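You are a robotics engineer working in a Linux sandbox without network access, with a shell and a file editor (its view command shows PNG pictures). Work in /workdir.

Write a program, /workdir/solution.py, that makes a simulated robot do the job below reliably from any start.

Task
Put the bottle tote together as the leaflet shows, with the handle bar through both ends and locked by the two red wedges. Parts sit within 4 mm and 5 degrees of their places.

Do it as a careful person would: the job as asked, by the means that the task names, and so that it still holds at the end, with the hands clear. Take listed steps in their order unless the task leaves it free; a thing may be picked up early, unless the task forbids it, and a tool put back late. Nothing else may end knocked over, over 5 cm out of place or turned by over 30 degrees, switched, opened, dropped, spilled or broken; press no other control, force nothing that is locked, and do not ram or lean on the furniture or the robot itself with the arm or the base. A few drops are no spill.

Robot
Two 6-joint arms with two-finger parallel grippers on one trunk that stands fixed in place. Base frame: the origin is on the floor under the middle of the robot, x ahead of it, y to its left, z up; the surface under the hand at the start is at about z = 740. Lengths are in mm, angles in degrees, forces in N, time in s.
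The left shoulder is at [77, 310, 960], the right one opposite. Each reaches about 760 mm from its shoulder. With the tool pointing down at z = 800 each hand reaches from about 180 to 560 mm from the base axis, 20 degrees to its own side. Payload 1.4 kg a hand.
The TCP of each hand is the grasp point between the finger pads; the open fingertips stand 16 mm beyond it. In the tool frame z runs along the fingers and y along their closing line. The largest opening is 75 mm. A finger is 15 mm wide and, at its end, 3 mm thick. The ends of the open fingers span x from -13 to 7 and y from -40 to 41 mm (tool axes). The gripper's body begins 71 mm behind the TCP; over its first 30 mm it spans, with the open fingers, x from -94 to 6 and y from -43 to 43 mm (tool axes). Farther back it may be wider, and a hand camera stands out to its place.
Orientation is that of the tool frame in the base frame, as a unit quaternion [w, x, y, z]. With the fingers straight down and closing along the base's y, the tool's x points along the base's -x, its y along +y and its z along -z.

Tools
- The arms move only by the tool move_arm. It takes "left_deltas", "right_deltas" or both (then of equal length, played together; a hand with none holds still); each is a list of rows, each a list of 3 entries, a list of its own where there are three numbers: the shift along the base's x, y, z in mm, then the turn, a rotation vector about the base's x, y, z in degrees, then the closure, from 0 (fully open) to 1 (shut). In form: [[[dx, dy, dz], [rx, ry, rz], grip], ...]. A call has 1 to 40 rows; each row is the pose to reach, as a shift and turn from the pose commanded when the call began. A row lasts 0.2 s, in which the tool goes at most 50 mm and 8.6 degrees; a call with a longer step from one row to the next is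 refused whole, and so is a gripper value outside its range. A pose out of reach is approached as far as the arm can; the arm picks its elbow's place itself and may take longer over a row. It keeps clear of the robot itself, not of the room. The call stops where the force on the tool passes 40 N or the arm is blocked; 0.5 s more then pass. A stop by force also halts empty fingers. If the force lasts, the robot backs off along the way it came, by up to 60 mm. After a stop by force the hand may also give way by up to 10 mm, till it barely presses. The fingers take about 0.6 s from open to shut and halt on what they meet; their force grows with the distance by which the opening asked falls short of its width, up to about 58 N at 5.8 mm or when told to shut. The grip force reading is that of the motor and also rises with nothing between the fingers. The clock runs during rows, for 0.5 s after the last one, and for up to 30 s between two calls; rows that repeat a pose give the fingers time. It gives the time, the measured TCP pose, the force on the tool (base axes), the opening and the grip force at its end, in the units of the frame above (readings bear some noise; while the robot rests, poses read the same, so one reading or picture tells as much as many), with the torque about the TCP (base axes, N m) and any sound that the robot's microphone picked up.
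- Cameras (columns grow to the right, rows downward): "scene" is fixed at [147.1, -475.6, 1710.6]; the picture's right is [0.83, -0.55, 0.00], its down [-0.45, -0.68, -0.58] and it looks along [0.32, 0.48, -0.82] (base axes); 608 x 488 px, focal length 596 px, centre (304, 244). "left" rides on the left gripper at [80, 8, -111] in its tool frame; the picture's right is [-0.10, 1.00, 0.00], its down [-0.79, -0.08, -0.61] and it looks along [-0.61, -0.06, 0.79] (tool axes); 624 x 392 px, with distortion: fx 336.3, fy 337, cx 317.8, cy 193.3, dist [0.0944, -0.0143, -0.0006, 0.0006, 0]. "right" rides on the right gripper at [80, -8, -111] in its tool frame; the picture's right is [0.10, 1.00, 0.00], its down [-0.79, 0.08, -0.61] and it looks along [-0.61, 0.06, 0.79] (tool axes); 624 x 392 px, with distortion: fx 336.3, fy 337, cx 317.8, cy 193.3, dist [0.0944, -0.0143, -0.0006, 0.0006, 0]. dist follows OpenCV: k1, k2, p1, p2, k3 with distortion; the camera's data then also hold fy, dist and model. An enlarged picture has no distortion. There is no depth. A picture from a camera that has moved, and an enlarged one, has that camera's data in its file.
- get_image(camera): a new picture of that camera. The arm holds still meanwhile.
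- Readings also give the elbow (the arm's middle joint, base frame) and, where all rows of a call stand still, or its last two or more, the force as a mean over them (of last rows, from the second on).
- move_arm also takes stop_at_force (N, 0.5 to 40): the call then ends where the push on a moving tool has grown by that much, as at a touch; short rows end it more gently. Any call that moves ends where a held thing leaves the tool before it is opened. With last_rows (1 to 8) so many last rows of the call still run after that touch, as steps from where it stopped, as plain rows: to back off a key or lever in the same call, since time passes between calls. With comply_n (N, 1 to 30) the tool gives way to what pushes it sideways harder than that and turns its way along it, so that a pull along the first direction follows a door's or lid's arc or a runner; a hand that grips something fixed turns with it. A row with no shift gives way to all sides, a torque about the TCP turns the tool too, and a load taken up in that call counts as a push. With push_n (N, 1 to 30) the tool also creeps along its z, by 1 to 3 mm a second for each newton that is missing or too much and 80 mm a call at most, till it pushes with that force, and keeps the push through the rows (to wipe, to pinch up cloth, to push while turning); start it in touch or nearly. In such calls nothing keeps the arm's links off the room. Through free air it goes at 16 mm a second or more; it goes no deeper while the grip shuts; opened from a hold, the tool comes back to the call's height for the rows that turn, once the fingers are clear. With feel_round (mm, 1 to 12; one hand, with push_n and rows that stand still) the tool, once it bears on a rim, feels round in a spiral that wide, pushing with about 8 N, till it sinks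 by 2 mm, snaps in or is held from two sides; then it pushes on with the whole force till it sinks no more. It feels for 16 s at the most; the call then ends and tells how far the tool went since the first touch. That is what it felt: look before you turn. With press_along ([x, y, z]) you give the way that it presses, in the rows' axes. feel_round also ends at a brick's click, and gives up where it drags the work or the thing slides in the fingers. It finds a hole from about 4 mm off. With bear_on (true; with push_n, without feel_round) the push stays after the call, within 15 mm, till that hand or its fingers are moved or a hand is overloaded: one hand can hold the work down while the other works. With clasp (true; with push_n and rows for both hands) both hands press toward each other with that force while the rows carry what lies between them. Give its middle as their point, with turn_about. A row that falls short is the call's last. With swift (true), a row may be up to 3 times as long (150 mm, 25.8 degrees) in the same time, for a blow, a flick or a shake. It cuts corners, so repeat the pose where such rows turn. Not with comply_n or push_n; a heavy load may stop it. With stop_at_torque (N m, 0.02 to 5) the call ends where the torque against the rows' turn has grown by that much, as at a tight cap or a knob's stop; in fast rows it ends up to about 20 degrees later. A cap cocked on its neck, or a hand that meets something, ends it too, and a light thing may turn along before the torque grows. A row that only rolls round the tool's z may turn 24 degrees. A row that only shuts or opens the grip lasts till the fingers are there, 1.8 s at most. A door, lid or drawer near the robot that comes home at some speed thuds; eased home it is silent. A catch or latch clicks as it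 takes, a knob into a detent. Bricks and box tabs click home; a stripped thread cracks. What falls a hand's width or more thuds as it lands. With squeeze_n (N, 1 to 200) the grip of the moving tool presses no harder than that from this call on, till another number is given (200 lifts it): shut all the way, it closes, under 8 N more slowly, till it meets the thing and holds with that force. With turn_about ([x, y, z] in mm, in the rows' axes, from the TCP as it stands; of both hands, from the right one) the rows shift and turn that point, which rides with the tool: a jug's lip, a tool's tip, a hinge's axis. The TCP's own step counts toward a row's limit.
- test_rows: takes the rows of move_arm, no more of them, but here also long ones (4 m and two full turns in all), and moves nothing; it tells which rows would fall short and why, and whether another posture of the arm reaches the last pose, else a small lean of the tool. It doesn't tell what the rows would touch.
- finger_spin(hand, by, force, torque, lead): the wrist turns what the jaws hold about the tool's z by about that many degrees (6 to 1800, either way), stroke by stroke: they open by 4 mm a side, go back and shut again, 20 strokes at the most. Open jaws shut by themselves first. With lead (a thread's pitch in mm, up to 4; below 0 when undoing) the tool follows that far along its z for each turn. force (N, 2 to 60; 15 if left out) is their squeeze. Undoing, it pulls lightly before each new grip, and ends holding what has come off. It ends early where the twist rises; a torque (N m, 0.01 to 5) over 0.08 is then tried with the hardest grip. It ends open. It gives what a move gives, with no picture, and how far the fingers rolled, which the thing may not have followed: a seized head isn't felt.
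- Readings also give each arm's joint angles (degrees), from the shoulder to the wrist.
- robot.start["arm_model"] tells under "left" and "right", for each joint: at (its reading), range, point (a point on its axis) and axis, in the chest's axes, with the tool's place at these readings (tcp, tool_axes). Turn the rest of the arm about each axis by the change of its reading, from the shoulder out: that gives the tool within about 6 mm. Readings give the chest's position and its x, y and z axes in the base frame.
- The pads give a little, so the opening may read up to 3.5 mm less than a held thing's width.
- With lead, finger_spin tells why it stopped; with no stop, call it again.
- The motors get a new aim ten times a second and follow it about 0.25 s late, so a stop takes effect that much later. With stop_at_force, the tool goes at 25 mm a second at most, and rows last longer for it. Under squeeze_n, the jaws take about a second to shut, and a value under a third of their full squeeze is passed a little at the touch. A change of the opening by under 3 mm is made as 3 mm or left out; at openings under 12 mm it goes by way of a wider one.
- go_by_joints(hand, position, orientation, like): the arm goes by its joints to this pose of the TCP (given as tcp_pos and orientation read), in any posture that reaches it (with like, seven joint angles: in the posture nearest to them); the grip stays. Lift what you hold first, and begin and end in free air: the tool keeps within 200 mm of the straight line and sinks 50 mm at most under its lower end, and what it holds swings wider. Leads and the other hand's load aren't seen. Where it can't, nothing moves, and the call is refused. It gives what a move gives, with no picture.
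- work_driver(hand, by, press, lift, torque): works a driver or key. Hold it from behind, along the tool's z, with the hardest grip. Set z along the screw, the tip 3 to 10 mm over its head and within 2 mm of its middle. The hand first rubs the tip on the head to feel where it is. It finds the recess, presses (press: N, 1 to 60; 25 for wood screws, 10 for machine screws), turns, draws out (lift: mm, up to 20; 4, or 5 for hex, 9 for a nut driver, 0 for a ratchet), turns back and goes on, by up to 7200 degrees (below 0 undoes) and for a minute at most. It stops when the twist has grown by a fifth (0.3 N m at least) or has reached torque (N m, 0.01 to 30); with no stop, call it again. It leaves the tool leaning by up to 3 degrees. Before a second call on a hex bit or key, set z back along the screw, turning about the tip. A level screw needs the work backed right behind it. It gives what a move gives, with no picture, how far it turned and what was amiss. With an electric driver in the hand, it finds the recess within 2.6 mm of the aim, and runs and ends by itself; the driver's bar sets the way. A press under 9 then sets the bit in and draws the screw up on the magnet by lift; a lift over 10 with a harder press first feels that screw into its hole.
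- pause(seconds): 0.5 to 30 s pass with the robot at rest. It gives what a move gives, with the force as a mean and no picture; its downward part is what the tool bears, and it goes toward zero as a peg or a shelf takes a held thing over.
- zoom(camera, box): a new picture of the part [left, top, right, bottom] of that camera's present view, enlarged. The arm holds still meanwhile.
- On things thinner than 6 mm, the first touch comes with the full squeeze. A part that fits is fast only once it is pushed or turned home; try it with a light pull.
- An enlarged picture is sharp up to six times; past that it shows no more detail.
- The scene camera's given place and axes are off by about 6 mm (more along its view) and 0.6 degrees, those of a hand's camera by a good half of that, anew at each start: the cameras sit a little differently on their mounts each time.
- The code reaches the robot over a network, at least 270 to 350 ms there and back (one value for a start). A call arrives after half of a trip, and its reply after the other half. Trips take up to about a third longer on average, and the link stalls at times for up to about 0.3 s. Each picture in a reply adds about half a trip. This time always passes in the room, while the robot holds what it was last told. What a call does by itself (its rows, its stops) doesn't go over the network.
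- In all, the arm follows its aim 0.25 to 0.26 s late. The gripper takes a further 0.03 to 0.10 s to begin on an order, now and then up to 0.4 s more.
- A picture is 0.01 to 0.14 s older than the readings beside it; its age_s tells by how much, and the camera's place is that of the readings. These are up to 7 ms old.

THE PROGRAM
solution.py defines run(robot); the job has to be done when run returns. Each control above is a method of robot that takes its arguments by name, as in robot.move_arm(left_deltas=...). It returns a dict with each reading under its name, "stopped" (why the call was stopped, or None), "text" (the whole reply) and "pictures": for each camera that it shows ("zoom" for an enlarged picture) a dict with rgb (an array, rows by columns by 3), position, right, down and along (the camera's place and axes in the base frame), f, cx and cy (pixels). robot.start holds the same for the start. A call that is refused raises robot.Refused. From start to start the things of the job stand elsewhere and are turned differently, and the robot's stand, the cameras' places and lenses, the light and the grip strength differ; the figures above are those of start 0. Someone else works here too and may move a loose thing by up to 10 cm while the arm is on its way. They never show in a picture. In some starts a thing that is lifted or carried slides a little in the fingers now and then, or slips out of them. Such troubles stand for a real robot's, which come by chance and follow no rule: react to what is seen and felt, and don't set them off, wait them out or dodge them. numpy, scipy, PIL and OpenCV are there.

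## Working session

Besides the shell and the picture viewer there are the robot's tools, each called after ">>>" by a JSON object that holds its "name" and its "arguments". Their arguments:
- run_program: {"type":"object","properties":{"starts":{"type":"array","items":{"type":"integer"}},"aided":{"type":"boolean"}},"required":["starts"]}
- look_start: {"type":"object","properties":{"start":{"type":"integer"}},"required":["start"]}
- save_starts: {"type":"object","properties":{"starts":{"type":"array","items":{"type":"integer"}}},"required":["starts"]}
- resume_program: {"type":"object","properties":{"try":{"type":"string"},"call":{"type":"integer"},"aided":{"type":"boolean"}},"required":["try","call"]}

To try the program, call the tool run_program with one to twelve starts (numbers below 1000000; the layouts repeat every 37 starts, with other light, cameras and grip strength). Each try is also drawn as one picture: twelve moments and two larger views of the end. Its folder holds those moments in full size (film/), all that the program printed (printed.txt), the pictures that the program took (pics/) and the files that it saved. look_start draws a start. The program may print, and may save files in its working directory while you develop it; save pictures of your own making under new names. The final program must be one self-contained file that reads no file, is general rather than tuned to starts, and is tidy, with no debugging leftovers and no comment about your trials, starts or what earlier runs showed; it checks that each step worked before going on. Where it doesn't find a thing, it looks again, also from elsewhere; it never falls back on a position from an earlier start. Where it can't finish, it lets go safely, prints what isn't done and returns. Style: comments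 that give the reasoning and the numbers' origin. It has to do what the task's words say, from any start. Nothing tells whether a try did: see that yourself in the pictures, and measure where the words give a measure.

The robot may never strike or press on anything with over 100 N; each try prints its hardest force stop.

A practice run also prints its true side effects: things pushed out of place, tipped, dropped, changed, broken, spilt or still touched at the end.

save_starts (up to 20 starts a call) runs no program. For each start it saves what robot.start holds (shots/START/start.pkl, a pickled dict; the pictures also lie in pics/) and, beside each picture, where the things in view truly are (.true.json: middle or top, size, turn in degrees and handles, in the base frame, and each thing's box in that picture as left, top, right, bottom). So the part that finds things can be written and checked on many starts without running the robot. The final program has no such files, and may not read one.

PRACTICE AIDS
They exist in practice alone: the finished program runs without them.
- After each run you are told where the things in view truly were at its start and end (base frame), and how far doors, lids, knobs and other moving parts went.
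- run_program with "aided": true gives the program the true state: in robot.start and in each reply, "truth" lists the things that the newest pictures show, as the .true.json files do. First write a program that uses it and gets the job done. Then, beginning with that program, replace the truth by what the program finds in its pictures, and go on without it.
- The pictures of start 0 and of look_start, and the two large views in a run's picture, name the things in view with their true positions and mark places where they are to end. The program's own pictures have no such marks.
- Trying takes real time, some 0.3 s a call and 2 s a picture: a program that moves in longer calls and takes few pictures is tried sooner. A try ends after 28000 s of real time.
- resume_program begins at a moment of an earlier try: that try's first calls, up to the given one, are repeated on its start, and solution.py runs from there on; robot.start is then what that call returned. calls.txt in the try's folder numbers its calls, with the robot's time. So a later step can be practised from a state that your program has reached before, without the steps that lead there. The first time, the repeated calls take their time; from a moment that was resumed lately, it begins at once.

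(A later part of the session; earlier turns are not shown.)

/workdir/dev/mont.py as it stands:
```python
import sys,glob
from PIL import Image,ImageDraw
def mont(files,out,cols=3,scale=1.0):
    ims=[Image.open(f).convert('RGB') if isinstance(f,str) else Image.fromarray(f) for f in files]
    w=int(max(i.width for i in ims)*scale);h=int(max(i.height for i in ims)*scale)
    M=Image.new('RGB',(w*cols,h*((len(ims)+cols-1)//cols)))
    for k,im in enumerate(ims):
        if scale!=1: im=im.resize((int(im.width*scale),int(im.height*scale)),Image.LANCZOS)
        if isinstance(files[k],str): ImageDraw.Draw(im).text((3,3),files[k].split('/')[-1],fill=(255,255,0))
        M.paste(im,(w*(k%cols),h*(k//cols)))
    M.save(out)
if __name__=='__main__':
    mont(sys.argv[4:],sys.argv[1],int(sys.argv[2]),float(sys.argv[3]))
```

```bash
cd /workdir && ls -la . src dev runs | head -100 && cat src/10_geom.py src/15_kit.py
```

```text
.:
total 68
drwxr-xr-x  9 agent agent  4096 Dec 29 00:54 .
drwxr-xr-x 22 root  root   4096 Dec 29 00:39 ..
drwxr-xr-x  2 agent agent  4096 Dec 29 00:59 __pycache__
drwxr-xr-x  2 agent agent  4096 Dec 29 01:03 dev
drwxr-xr-x  2 agent agent  4096 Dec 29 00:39 pics
drwxr-xr-x 16 agent agent  4096 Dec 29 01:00 runs
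drwxr-xr-x 22 agent agent  4096 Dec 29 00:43 shots
-rw-r--r--  1 agent agent 29090 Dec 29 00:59 solution.py
drwxr-xr-x  2 agent agent  4096 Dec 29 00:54 src
drwxr-xr-x  3 agent agent  4096 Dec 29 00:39 start0

dev:
total 343656
drwxr-xr-x 2 agent agent      4096 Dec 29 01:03 .
drwxr-xr-x 9 agent agent      4096 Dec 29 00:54 ..
-rwxr-xr-x 1 agent agent       130 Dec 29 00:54 build.sh
-rw-r--r-- 1 agent agent  85488276 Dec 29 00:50 calib0.pkl
-rw-r--r-- 1 agent agent      3310 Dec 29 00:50 calib0.py
-rw-r--r-- 1 agent agent      1094 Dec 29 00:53 calib1.pkl
-rw-r--r-- 1 agent agent      2735 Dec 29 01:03 dims.py
-rw-r--r-- 1 agent agent       874 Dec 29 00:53 draw.py
-rw-r--r-- 1 agent agent      2573 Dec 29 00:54 exp1.py
-rw-r--r-- 1 agent agent      2760 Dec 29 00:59 exp2.py
-rw-r--r-- 1 agent agent 266335599 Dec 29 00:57 hand1.pkl
-rw-r--r-- 1 agent agent      1532 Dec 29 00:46 kin.py
-rw-r--r-- 1 agent agent       372 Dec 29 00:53 lib.py
-rw-r--r-- 1 agent agent       718 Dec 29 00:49 mont.py
-rw-r--r-- 1 agent agent      1509 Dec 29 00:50 rectify.py
-rw-r--r-- 1 agent agent      1498 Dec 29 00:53 t1.py
-rw-r--r-- 1 agent agent      1404 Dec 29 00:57 t2.py
-rw-r--r-- 1 agent agent      1640 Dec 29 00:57 t3.py
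-rw-r--r-- 1 agent agent      2053 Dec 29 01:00 t4.py

runs:
total 64
drwxr-xr-x 16 agent agent 4096 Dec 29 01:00 .
drwxr-xr-x  9 agent agent 4096 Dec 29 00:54 ..
drwxr-xr-x  4 agent agent 4096 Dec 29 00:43 002_start0
drwxr-xr-x  4 agent agent 4096 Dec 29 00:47 003_start0
drwxr-xr-x  4 agent agent 4096 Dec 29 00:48 004_start0
drwxr-xr-x  4 agent agent 4096 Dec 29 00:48 004_start1
drwxr-xr-x  4 agent agent 4096 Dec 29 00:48 004_start17
drwxr-xr-x  4 agent agent 4096 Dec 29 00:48 004_start3
drwxr-xr-x  4 agent agent 4096 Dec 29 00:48 004_start5
drwxr-xr-x  4 agent agent 4096 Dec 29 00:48 004_start7
drwxr-xr-x  4 agent agent 4096 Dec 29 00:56 005_start0
drwxr-xr-x  4 agent agent 4096 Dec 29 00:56 005_start16
drwxr-xr-x  4 agent agent 4096 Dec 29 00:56 005_start5
drwxr-xr-x  4 agent agent 4096 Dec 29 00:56 005_start7
drwxr-xr-x  4 agent agent 4096 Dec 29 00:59 006_start1
drwxr-xr-x  4 agent agent 4096 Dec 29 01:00 007_start1

src:
total 40
drwxr-xr-x 2 agent agent  4096 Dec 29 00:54 .
drwxr-xr-x 9 agent agent  4096 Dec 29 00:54 ..
-rw-r--r-- 1 agent agent  6994 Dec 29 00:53 10_geom.py
-rw-r--r-- 1 agent agent  3073 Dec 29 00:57 15_kit.py
-rw-r--r-- 1 agent agent 14223 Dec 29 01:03 20_vision.py
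-rw-r--r-- 1 agent agent  2451 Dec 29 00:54 30_kin.py
import cv2
import numpy as np
from scipy.linalg import block_diag
from scipy.spatial import ConvexHull
from scipy.spatial.transform import Rotation

# ---------------------------------------------------------------------------
# Poses and solids.  Lengths in mm, angles in degrees, poses as 4 x 4 matrices.
# ---------------------------------------------------------------------------

X, Y, Z = np.eye(3)


def unit(v):
    return v / np.maximum(np.linalg.norm(v, axis=-1, keepdims=True), 1e-12)


def pose(at=(0, 0, 0), turn=(0, 0, 0)):
    """A pose from a position and a rotation vector or matrix."""
    T = np.eye(4)
    turn = np.asarray(turn, float)
    T[:3, :3] = turn if turn.ndim == 2 else Rotation.from_rotvec(turn, degrees=True).as_matrix()
    T[:3, 3] = at
    return T


def inv(T):
    return pose(-T[:3, 3] @ T[:3, :3], T[:3, :3].T)


def apply(T, points):
    return np.asarray(points, float) @ T[:3, :3].T + T[:3, 3]


def turn_of(T):
    return Rotation.from_matrix(T[:3, :3]).as_rotvec(degrees=True)


def moved(T, step, pivot=None):
    """T shifted by step[:3] and turned by step[3:] about pivot (its own origin by default)."""
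    pivot = T[:3, 3] if pivot is None else np.asarray(pivot, float)
    return pose(pivot + step[:3], step[3:]) @ pose(-pivot) @ T


def shifted(T, by):
    return pose(by) @ T


def step_between(A, B, pivot=None):
    """The step for which moved(A, step, pivot) is B."""
    pivot = A[:3, 3] if pivot is None else np.asarray(pivot, float)
    D = B @ inv(A)
    return np.r_[apply(D, pivot) - pivot, turn_of(D)]


def box(xs, ys, zs):
    return np.array([(x, y, z) for x in xs for y in ys for z in zs], float)


def slab(outline, thickness):
    """A convex outline in the x-z plane, made into a plate."""
    return np.array([(x, y, z) for x, z in outline for y in (-thickness / 2, thickness / 2)], float)


def both(*pieces, flip=(-1, 1, 1)):
    """The pieces and their mirror images."""
    return list(pieces) + [piece * flip for piece in pieces]


class Solid:
    """A union of convex pieces, each given by its corners, all of one material."""

    def __init__(self, pieces, material, outlined=True):
        self.material = material
        self.corners = np.vstack(pieces)
        self.centre = (self.corners.min(0) + self.corners.max(0)) / 2
        self.size = np.ptp(self.corners, axis=0)
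        self.radius = np.linalg.norm(self.corners - self.centre, axis=1).max()
        faces = [np.unique(ConvexHull(piece).equations.round(6), axis=0) for piece in pieces]
        most = max(map(len, faces))
        self.planes = np.array([np.vstack([f] + [f[:1]] * (most - len(f))) for f in faces])
        lines = [line for piece, f in zip(pieces, faces) for line in self._hull_edges(piece, f)]
        self.skin = np.unique(np.vstack([np.linspace(a, b, 2 + int(np.linalg.norm(b - a) / 9))
                                         for a, b in lines]).round(1), axis=0)
        edges = [run for line in lines for run in self._creases(*line)] if outlined else []
        self.edges = np.unique(np.reshape(edges, (-1, 2, 3)).round(2), axis=0)

    @staticmethod
    def _hull_edges(piece, faces):
        on = np.abs(piece @ faces[:, :3].T + faces[:, 3]) < 0.01
        piece, on = piece[on.sum(1) >= 3], on[on.sum(1) >= 3]
        return [sorted((piece[i], piece[j]), key=tuple) for i in range(len(piece)) for j in range(i)
                if (on[i] & on[j]).sum() >= 2 and np.abs(piece[i] - piece[j]).max() > 0.01]

    def _creases(self, a, b):
        """The stretches of a piece's edge that are edges of the whole solid, not seams in a face."""
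        along = unit(b - a)
        u = unit(np.cross(along, (0.3, 0.5, 0.8)))
        angles = np.arange(24)[:, None] * np.pi / 12
        ring = 0.1 * (np.cos(angles) * u + np.sin(angles) * np.cross(along, u))
        stops = np.linspace(a, b, 2 + min(int(np.linalg.norm(b - a) * 2), 230))
        inside = self.distance(((stops[1:] + stops[:-1]) / 2)[:, None] + ring) < 1e-4
        sharp = ~np.isin(inside.sum(1), (12, 24))
        bounds = np.flatnonzero(np.diff(np.r_[0, sharp, 0])).reshape(-1, 2)
        return [stops[run] for run in bounds if np.linalg.norm(np.diff(stops[run], axis=0)) > 2]

    def distance(self, points):
        """How far points lie outside (at the least); negative inside."""
        heights = points.reshape(-1, 3) @ self.planes[..., :3].reshape(-1, 3).T + self.planes[..., 3].ravel()
        return heights.reshape(-1, *self.planes.shape[:2]).max(2).min(1).reshape(points.shape[:-1])

    def hit(self, origin, rays):
        """For each ray, the multiple of it at which it enters the solid, and the normal there."""
        normals = self.planes[..., :3]
        slope = (rays @ normals.reshape(-1, 3).T).reshape(len(rays), *normals.shape[:2]) + 1e-12
        reach = -(normals @ origin + self.planes[..., 3]) / slope
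        entries = np.where(slope < 0, reach, -np.inf)
        enter, leave = entries.max(2), np.where(slope > 0, reach, np.inf).min(2)
        enter[(enter >= leave) | (enter <= 0)] = np.inf
        each, piece = np.arange(len(rays)), enter.argmin(1)
        return enter[each, piece], normals[piece, entries[each, piece].argmax(1)]


class Frame:
    """A pose in the world that may ride on another frame, as a held part rides on a hand."""

    def __init__(self, T=np.eye(4), parent=None, pivot=(0, 0, 0)):
        self.parent, self.local, self.pivot = parent, T, np.asarray(pivot, float)

    @property
    def T(self):
        return self.local if self.parent is None else self.parent.T @ self.local

    @T.setter
    def T(self, T):
        self.local = T if self.parent is None else inv(self.parent.T) @ T

    @property
    def centre(self):
        return apply(self.T, self.pivot)

    def ride_on(self, parent):
        T = self.T
        self.parent = parent
        self.T = T

    def rides_on(self, other):
        return self is other or (self.parent is not None and self.parent.rides_on(other))


class Body(Frame):
    """A solid somewhere in the world."""

    def __init__(self, name, solid, T=np.eye(4), parent=None):
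        super().__init__(T, parent, solid.centre)
        self.name, self.solid = name, solid


def cast(origin, rays, bodies):
    """What each ray meets first: depth, index of the body (-1: none) and normal."""
    depth, which, normal = np.full(len(rays), np.inf), np.full(len(rays), -1), np.zeros((len(rays), 3))
    directions = unit(rays)
    for index, body in enumerate(bodies):
        T = body.T
        to_body = apply(T, body.solid.centre) - origin
        near = np.flatnonzero(to_body @ to_body - (directions @ to_body) ** 2 < body.solid.radius ** 2)
        if len(near):
            reach, facing = body.solid.hit((origin - T[:3, 3]) @ T[:3, :3], rays[near] @ T[:3, :3])
            first = reach < depth[near]
            near = near[first]
            depth[near], which[near], normal[near] = reach[first], index, facing[first] @ T[:3, :3].T
    return depth, which, normal


# ---------------------------------------------------------------------------
# The kit, measured in enlarged pictures.  A part's x runs along it, its y
# through its thickness, and its origin is the middle of its lower edge.  The
# world's origin is on the board under the middle of the tote's floor, with
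# axes like the robot's.  Every joint has 1.5 mm of play.
# ---------------------------------------------------------------------------

END = Solid([box((-55, 55), (-6, 6), (0, 8)), box((-85, 85), (-6, 6), (8, 68)),
             box((-62.25, 62.25), (-6, 6), (68, 88)), slab([(-50, 88), (50, 88), (28, 150), (-28, 150)], 12),
             slab([(-28, 174), (28, 174), (28, 179), (20, 187), (-20, 187), (-28, 179)], 12)]
            + both(box((73.75, 85), (-6, 6), (68, 88)), box((11, 28), (-6, 6), (150, 174))), "cherry")
LONG = Solid([box((-87, 87), (-4, 4), (0, 41))] + both(box((4.75, 87), (-4, 4), (41, 76))), "pine")
SHORT = Solid([box((-61.5, 61.5), (-4, 4), (34, 68))] + both(box((4.75, 61.5), (-4, 4), (0, 34))), "pine")
RAIL = Solid([box((-115, 115), (-5, 5), (20, 40)), box((-87.25, 87.25), (-5, 5), (0, 20))]
             + both(box((100.75, 115), (-5, 5), (0, 20))), "walnut")
BAR = Solid([box((-100, 100), (-10, 10), (0, 22))]
            + both(np.vstack([box((113.5, 125), (-10, 10), (0, 22)), box((128,), (-7, 7), (3, 19))]),
                   *both(box((100, 113.5), (4.25, 10), (0, 22)), flip=(1, -1, 1))), "pine")
WEDGE = Solid([slab([(-11, 30), (11, 30), (11, 60), (7, 64), (-7, 64), (-11, 60)], 12),
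               box((-3.5, 3.5), (-6, 6), (0, 30))], "red")

FLOOR = Solid([box((-85, 85), (-115, 115), (0, 10))]
              + both(box((-55.75, 55.75), (100.75, 115), (10, 18)), flip=(1, -1, 1))
              + both(box((55.75, 85), (-115, 115), (10, 18)), box((4.75, 55.75), (-87.25, 87.25), (10, 18))), "cherry")
BOARD = Solid([box((-105, 195), (-420, 420), (-15, 0))], "board")
TABLE = Solid([box((-300, 500), (-600, 600), (-45, -15))], "table", outlined=False)

ALONG_Y = (0, 0, -90)
STORED = {"far end": (END, pose((-15, 255, 0))), "near end": (END, pose((-15, 320, 0))),
          "long divider": (LONG, pose((30, -280, 0), ALONG_Y)), "short divider": (SHORT, pose((-25, 190, 0))),
          "rail 1": (RAIL, pose((-80, -280, 0), ALONG_Y)), "rail 2": (RAIL, pose((-25, -280, 0), ALONG_Y)),
          "bar": (BAR, pose((165, -280, 12), ALONG_Y)),
          "wedge 1": (WEDGE, pose((-70, 385, 3))), "wedge 2": (WEDGE, pose((0, 385, 3)))}


def holder(name):
    """The two strips between which a plate stands."""
    solid, T = STORED[name]
    inner = solid.size[1] / 2 + 1
    return [apply(T, strip) for strip in both(box((-45, 45), (inner, inner + 10), (0, 18)), flip=(1, -1, 1))]


HOLDERS = Solid([strip for name in list(STORED)[:6] for strip in holder(name)]
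                + both(box((86, 101), (-60, 60), (0, 10))) + both(box((-50, 50), (116, 131), (0, 10)), flip=(1, -1, 1))
                + [box((145, 185), (y - 6, y + 6), (0, 12)) for y in (-210, -350)]
                + [box((-95, 25), (367, 403), (0, 33))], "oak")
```

```bash
cd /workdir && cat src/20_vision.py src/30_kin.py; cat dev/build.sh dev/lib.py
```

```text
# ---------------------------------------------------------------------------
# Seeing.  The edges of the modelled bodies are projected into the pictures and
# the poses of cameras and parts are adjusted till they lie on the real edges.
# ---------------------------------------------------------------------------

# Hue of each material as (log red/green, log blue/green), which shading and shadows
# hardly change, and how far it strays.
HUES = {"cherry": (0.52, -0.41, 0.2), "walnut": (0.26, -0.21, 0.16), "pine": (0.15, -0.33, 0.16),
        "red": (0.88, -0.32, 0.28), "oak": (0.29, -0.41, 0.16), "board": (0.02, -0.04, 0.16),
        "table": (-0.18, -0.19, 0.14), "robot": (0, 0, 0.16), None: (0.1, -0.15, 0.6)}
RANDOM = np.random.default_rng(0)


def hue(rgb):
    # The offset keeps the grain of dark pixels from turning into colour.
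    logs = np.log(rgb + 8.0)
    return logs[..., (0, 2)] - logs[..., 1:2]


class Camera(Frame):
    def __init__(self, name, T, parent=None):
        super().__init__(T, parent)
        self.name, self.tint = name, np.zeros(2)


class View:
    """One picture of a camera.  Pixels are those of an ideal pinhole; the lens is undone on reading."""

    def __init__(self, camera, picture):
        self.camera, self.f, self.fy = camera, picture["f"], picture.get("fy", picture["f"])
        self.middle = np.array([picture["cx"], picture["cy"]])
        self.lens = picture.get("dist")
        self.rgb = cv2.GaussianBlur(picture["rgb"].astype(np.float32), (0, 0), 0.7)
        self.size = np.array(self.rgb.shape[1::-1])

    def project(self, points):
        seen = apply(inv(self.camera.T), points)
        return self.middle + self.f * seen[..., :2] / np.maximum(seen[..., 2:], 1e-6), seen[..., 2]

    def rays(self, pixels):
        """Directions of the pixels, scaled to a depth of one."""
        flat = (np.reshape(pixels, (-1, 2)) - self.middle) / self.f
        return np.c_[flat, np.ones(len(flat))] @ self.camera.T[:3, :3].T

    def raw(self, pixels):
        """Where the pixels lie in the picture as taken (OpenCV's lens model)."""
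        if self.lens is None:
            return pixels
        x, y = np.moveaxis(np.clip((pixels - self.middle) / self.f, -1.3, 1.3), -1, 0)
        k1, k2, p1, p2, k3 = self.lens[:5]
        r2 = x * x + y * y
        swell = 1 + r2 * (k1 + r2 * (k2 + r2 * k3))
        return self.middle + np.stack([self.f * (x * swell + 2 * p1 * x * y + p2 * (r2 + 2 * x * x)),
                                       self.fy * (y * swell + 2 * p2 * x * y + p1 * (r2 + 2 * y * y))], -1)

    def shows(self, pixels, border=4):
        raw = self.raw(pixels)
        return ((raw > border) & (raw < self.size - border)).all(-1)

    def colours(self, pixels):
        grid = (self.raw(pixels).reshape(len(pixels), -1, 2) - 0.5).astype(np.float32)
        return cv2.remap(self.rgb, grid, None, cv2.INTER_LINEAR,
                         borderMode=cv2.BORDER_REPLICATE).reshape(*pixels.shape[:-1], 3)


class Marks:
    """Short stretches of the bodies' edges that a view should show, and the edges found near them."""

    LENGTH = 22  # px: long enough to average out grain, short enough to stand a few degrees of turn
    KEPT = 6     # candidate edges per stretch

    def __init__(self, view, bodies, wanted):
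        self.view, self.bodies = view, bodies
        ends, owner = [np.zeros((0, 2, 3))], [np.zeros(0, int)]
        for index, body in enumerate(bodies):
            if body in wanted and len(body.solid.edges):
                ends.append(self._cut(apply(body.T, body.solid.edges)))
                owner.append(np.full(len(ends[-1]), index))
        ends, owner = np.concatenate(ends), np.concatenate(owner)
        pixels, depth = view.project(ends)
        span = pixels[:, 1] - pixels[:, 0]
        across = unit(span[:, ::-1] * (-1, 1))
        # Rays on both sides of a stretch, near both of its ends, tell whether it shows and between what.
        probes = (pixels.mean(1)[:, None, None] + np.array([-0.35, 0.35])[:, None, None] * span[:, None, None]
                  + np.array([-1.2, 1.2])[:, None] * across[:, None, None])
        reach, which, normal = cast(view.camera.T[:3, 3], view.rays(probes), bodies)
        reach, which, normal = reach.reshape(-1, 2, 2), which.reshape(-1, 2, 2), normal.reshape(-1, 2, 2, 3)
        own_depth = depth @ np.array([[0.85, 0.15], [0.15, 0.85]])
        slack = (1 + 5 * own_depth / view.f)[..., None]
        gap = reach - own_depth[..., None]
        shown = ((gap > -slack).all((1, 2)) & ((gap < slack) & (which == owner[:, None, None])).any(2).all(1)
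                 & (which[:, 0] == which[:, 1]).all(1))
        # Between like faces of one material there is next to nothing to see.
        looks = np.array([HUES[b.solid.material] for b in bodies] + [HUES[None]])[which[:, 0]]
        alike = (looks[:, 0] == looks[:, 1]).all(1)
        shown &= ~(alike & ((normal[:, 0, 0] * normal[:, 0, 1]).sum(1) > 0.9))
        self.owner, self.point, self.looks = owner[shown], ends.mean(1)[shown], looks[shown]
        self.pixel, self.span, self.across = pixels.mean(1)[shown], span[shown], across[shown]
        self.depth, self.alike = depth.mean(1)[shown], alike[shown]

    def _cut(self, edges):
        pixels, depth = self.view.project(edges)
        length = np.linalg.norm(edges[:, 1] - edges[:, 0], axis=1)
        apparent = np.where(depth.min(1) > 30, np.linalg.norm(pixels[:, 1] - pixels[:, 0], axis=1), 1e4)
        count = np.clip(np.round(apparent / self.LENGTH), 1, np.maximum(length // 3, 1)).astype(int)
        edge = np.repeat(np.arange(len(edges)), count)
        start = np.arange(len(edge)) - np.repeat(np.cumsum(count) - count, count)
        share = (start[:, None] + np.array([0.06, 0.94])) / count[edge, None]
        ends = edges[edge, :1] + share[..., None] * (edges[edge, 1:] - edges[edge, :1])
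        pixels, depth = self.view.project(ends)
        return ends[self.view.shows(pixels).all(1) & (depth > 30).all(1)
                    & (np.linalg.norm(pixels[:, 1] - pixels[:, 0], axis=1) > 4)]

    def slopes(self, frames):
        """How far each stretch moves across itself (px) per mm and degree of each frame's step."""
        view = self.view
        flat = (self.pixel - view.middle) / view.f
        push = (np.c_[self.across, -(self.across * flat).sum(1)] @ view.camera.T[:3, :3].T
                * (view.f / self.depth)[:, None])
        columns = []
        for frame in frames:
            carried = np.array([body.rides_on(frame) for body in self.bodies], float)[self.owner]
            sign = (carried - view.camera.rides_on(frame))[:, None]
            columns += [sign * push, sign * np.radians(np.cross(self.point - frame.centre, push))]
        self.scale = np.linalg.norm(push, axis=1)
        return np.hstack(columns)

    def search(self, radius):
        """Find the colour steps within radius px of each stretch, and rate them by contrast and hue."""
        offsets = np.arange(-radius - 4, radius + 5.0)
        pixels = (self.pixel[:, None, None] + offsets[:, None, None] * self.across[:, None, None]
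                  + np.linspace(-0.45, 0.45, 9)[:, None] * self.span[:, None, None])
        profile = self.view.colours(pixels).mean(2)
        step = np.linalg.norm(profile[:, 2:] - profile[:, :-2], axis=2)
        before, here, after = step[:, 2:-4], step[:, 3:-3], step[:, 4:-2]
        sides = np.stack([profile[:, :-8] + profile[:, 1:-7] + profile[:, 2:-6],
                          profile[:, 6:-2] + profile[:, 7:-1] + profile[:, 8:]], 2) / 3
        contrast = here / (profile[:, 4:-4].mean(2) + 25)
        hues = hue(sides) - self.view.camera.tint
        astray = (np.linalg.norm(hues - self.looks[:, None, :, :2], axis=3) / self.looks[:, None, :, 2]) ** 2
        merit = contrast ** 2 / (contrast ** 2 + 0.12 ** 2) / (1 + astray ** 2 / 2).prod(2)
        merit *= (here > before) & (here >= after) & self.view.shows(pixels[:, 4:-4, 4], 3)
        place = offsets[4:-4] + np.clip((before - after) / (2 * (before - 2 * here + after) - 1e-9), -0.5, 0.5)
        best = np.argsort(-merit, axis=1)[:, :self.KEPT]
        self.sides = np.take_along_axis(sides, best[..., None, None], 1)
        return np.take_along_axis(place, best, 1), np.take_along_axis(merit, best, 1)


def agree(slopes, places, merits, spread, noise, tries):
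    """The step of the frames on which most stretches agree, by trial of many guided guesses.

    A guess takes a few stretches one after another, draws for each one of the edges that are still
    possible, and narrows its own uncertainty by it (a Kalman update)."""
    count = len(spread)
    mean, cover = np.zeros((tries, count)), np.tile(spread, (tries, 1, 1))
    chance = merits.max(1) ** 2 / (merits.sum(1) + 0.3) + 1e-6
    each = np.arange(tries)
    for _ in range(2 * count + 4):
        # Of a handful of stretches, the one that is still least foreseeable tells the most.
        offer = RANDOM.choice(len(slopes), (tries, 3), p=chance / chance.sum())
        doubt = ((slopes[offer] @ cover) * slopes[offer]).sum(2) / noise[offer] ** 2
        pick = offer[each, doubt.argmax(1)]
        row = slopes[pick]
        gain = (cover @ row[..., None])[..., 0]
        variance = (gain * row).sum(1) + noise[pick] ** 2
        miss = places[pick] - (row * mean).sum(1)[:, None]
        odds = np.c_[merits[pick] * np.exp(-miss ** 2 / (2 * variance[:, None])), np.full(tries, 0.04)]
        drawn = (odds.cumsum(1) < RANDOM.random((tries, 1)) * odds.sum(1, keepdims=True)).sum(1)
        taken = (drawn < miss.shape[1]) / variance
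        mean += gain * (taken * miss[each, np.minimum(drawn, miss.shape[1] - 1)])[:, None]
        cover -= gain[:, :, None] * gain[:, None] * taken[:, None, None]
    mean[0] = 0

    def score(steps):
        miss = (places - (steps @ slopes.T)[..., None]) / noise[:, None]
        fit = (merits * np.maximum(1 - miss ** 2 / 4, 0)).max(2)
        return np.log1p(fit / 0.25).sum(1) - (steps @ np.linalg.inv(spread) * steps).sum(1)

    leaders = mean[np.argsort(-score(mean))[:8]]
    leaders = np.array([settle(slopes, places, merits, spread, noise, s, np.zeros(count))[0] for s in leaders])
    return leaders[score(leaders).argmax()]


def settle(slopes, places, merits, spread, noise, step, expected):
    """Robust least squares on the nearest good edge of each stretch, starting from step."""
    stiffness = np.linalg.inv(spread)
    each = np.arange(len(slopes))
    for _ in range(6):
        miss = (places - (slopes @ step)[:, None]) / noise[:, None]
        trust = merits / (merits + 0.15) * np.maximum(1 - miss ** 2 / 9, 0) ** 2
        best = trust.argmax(1)
        # Neighbouring stretches err together, so each counts as a third of a measurement.
        weighted = slopes.T * trust[each, best] / (3 * noise ** 2)
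        cover = np.linalg.inv(weighted @ slopes + stiffness)
        step = cover @ (weighted @ places[each, best] + stiffness @ expected)
    return step, cover, trust[each, best], best


def doubt(mm, degrees):
    """Covariance of a pose that is good to so many mm and degrees (one number or one per axis)."""
    return np.diag(np.r_[np.broadcast_to(mm, 3), np.broadcast_to(degrees, 3)].astype(float) ** 2)


class Fit:
    """Adjusts the free frames ({frame: covariance}) till the wanted bodies' edges match the views."""

    def __init__(self, views, bodies, free, wanted=None, search=True, expected=None):
        self.frames = list(free)
        self.spread = block_diag(*free.values())
        self.views, self.bodies, self.wanted = views, bodies, bodies if wanted is None else wanted
        self.start = [(expected or {}).get(frame, frame.local) for frame in self.frames]
        self.cover, self.marks, self.trust = self.spread, [], []
        for coarse in ([True] if search else []) + [False, False]:
            self._improve(coarse)

    def _improve(self, coarse):
        self.marks = [m for m in (Marks(view, self.bodies, self.wanted) for view in self.views) if len(m.owner)]
        if not self.marks:
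            return
        slopes, places, merits, noise = [], [], [], []
        for marks in self.marks:
            slopes.append(marks.slopes(self.frames))
            wander = np.sqrt(((slopes[-1] @ self.spread) * slopes[-1]).sum(1))
            radius = int(np.clip(2.5 * np.percentile(wander, 80), 5, 110)) if coarse else 5
            place, merit = marks.search(radius)
            places.append(place)
            merits.append(merit)
            # Edges are found to half a pixel; the parts' eased corners blur them by a fifth of a mm.
            noise.append(np.hypot(1 + radius / 100 if coarse else 0.5, 0.2 * marks.scale))
        slopes, places, merits, noise = (np.concatenate(a) for a in (slopes, places, merits, noise))
        step, expected = np.zeros(len(self.spread)), []
        for frame, start in zip(self.frames, self.start):
            expected.append(step_between(frame.T, frame.T @ inv(frame.local) @ start, frame.centre))
        if coarse:
            step = agree(slopes, places, merits, self.spread, noise, 300)
        else:
            step, self.cover, trust, best = settle(slopes, places, merits, self.spread, noise, step,
                                                   np.concatenate(expected))
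            cuts = np.cumsum([len(m.owner) for m in self.marks])[:-1]
            self.trust, self.best = np.split(trust, cuts), np.split(best, cuts)
        after = [inv(f.T @ inv(f.local)) @ moved(f.T, s, f.centre) for f, s in zip(self.frames, step.reshape(-1, 6))]
        for frame, local in zip(self.frames, after):
            frame.local = local

    def support(self, bodies=None, camera=None):
        """How many stretches of these bodies were found where they belong, and their share of all."""
        found = [t[[bodies is None or self.bodies[i] in bodies for i in m.owner]] > 0.3
                 for m, t in zip(self.marks, self.trust) if camera in (None, m.view.camera)]
        found = np.concatenate(found + [np.zeros(0, bool)])
        return int(found.sum()), found.sum() / max(len(found), 1)

    def doubt_of(self, frame):
        at = 6 * self.frames.index(frame)
        return self.cover[at:at + 6, at:at + 6]


# ---------------------------------------------------------------------------
# The arm: a turning base, three parallel pitch joints, a wrist yaw and a roll.
# Link lengths and ranges are those of robot.start["arm_model"]; the angles are
# counted so that one set of formulas serves both arms.
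# ---------------------------------------------------------------------------

UPPER_ARM, FOREARM, WRIST_LINK = np.array([0, 0, 264.0]), np.array([245.0, 0, 60]), np.array([74.0, 0, 0])
TOOL_ON_WRIST = pose((166.3, 0, -44), (0, 90, 0))
LIMITS = np.array([(-148, 148), (-88, 118), (-88, 85), (-88, 88), (-88, 88), (-118, 118)], float)
JOINT_AXES = np.array([Z, Y, Y, Y, Z, X])
LINKS = np.array([(0, 0, 0), (20, 0, 0), UPPER_ARM, FOREARM, WRIST_LINK, (0, 0, 0)])


def chain(base, angles):
    """Poses of the six joints and of the tool."""
    turns = Rotation.from_rotvec(JOINT_AXES * np.reshape(angles, (6, 1)), degrees=True).as_matrix()
    poses = [pose(base)]
    for link, turn in zip(LINKS, turns):
        poses.append(poses[-1] @ pose(link, turn))
    return poses[1:] + [poses[-1] @ TOOL_ON_WRIST]


def angles_for(base, T):
    """Elbow-up joint angles for tool poses (any leading shape); NaN where the arm is too short."""
    wrist = T @ inv(TOOL_ON_WRIST)
    x, y, z = np.moveaxis(wrist[..., :3, 3] - base, -1, 0)
    swing = np.arctan2(y, x)
    c, s = np.cos(swing)[..., None], np.sin(swing)[..., None]
    out, side = c * wrist[..., 0, :3] + s * wrist[..., 1, :3], c * wrist[..., 1, :3] - s * wrist[..., 0, :3]
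    pitch = np.arctan2(-wrist[..., 2, 0], out[..., 0])
    pitch = np.where(pitch < -np.pi / 2, pitch + 2 * np.pi, pitch)
    r, h = np.hypot(x, y) - LINKS[1, 0] - WRIST_LINK[0] * np.cos(pitch), z + WRIST_LINK[0] * np.sin(pitch)
    a, b = UPPER_ARM[2], np.linalg.norm(FOREARM)
    with np.errstate(invalid="ignore"):
        bend = np.arccos((r * r + h * h - a * a - b * b) / (2 * a * b))
    shoulder = np.arctan2(r, h) - np.arctan2(b * np.sin(bend), a + b * np.cos(bend))
    elbow = bend - np.arctan2(FOREARM[0], FOREARM[2])
    return np.degrees(np.stack([swing, shoulder, elbow, pitch - shoulder - elbow,
                                np.arcsin(np.clip(side[..., 0], -1, 1)), np.arctan2(-side[..., 2], side[..., 1])], -1))


def leeway(angles):
    """Degrees to the nearest joint limit; very negative out of reach."""
    return np.nan_to_num(np.minimum(angles - LIMITS[:, 0], LIMITS[:, 1] - angles), nan=-99).min(-1)


#!/bin/bash
# usage: build.sh extra files...
cd /workdir; cat src/[0-8]*.py "$@" > solution.py; python3 -m py_compile solution.py
import glob,pickle,time,sys
for _f in sorted(glob.glob('/workdir/src/[1-8]*.py')): exec(compile(open(_f).read(),_f,'exec'))
from mont import mont
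np.set_printoptions(precision=2,suppress=True,linewidth=170)
def campose(P): return pose(P['position'],Rotation.from_matrix(np.array([P['right'],P['down'],P['along']]).T).as_matrix())
exec(open('/workdir/dev/draw.py').read())
```

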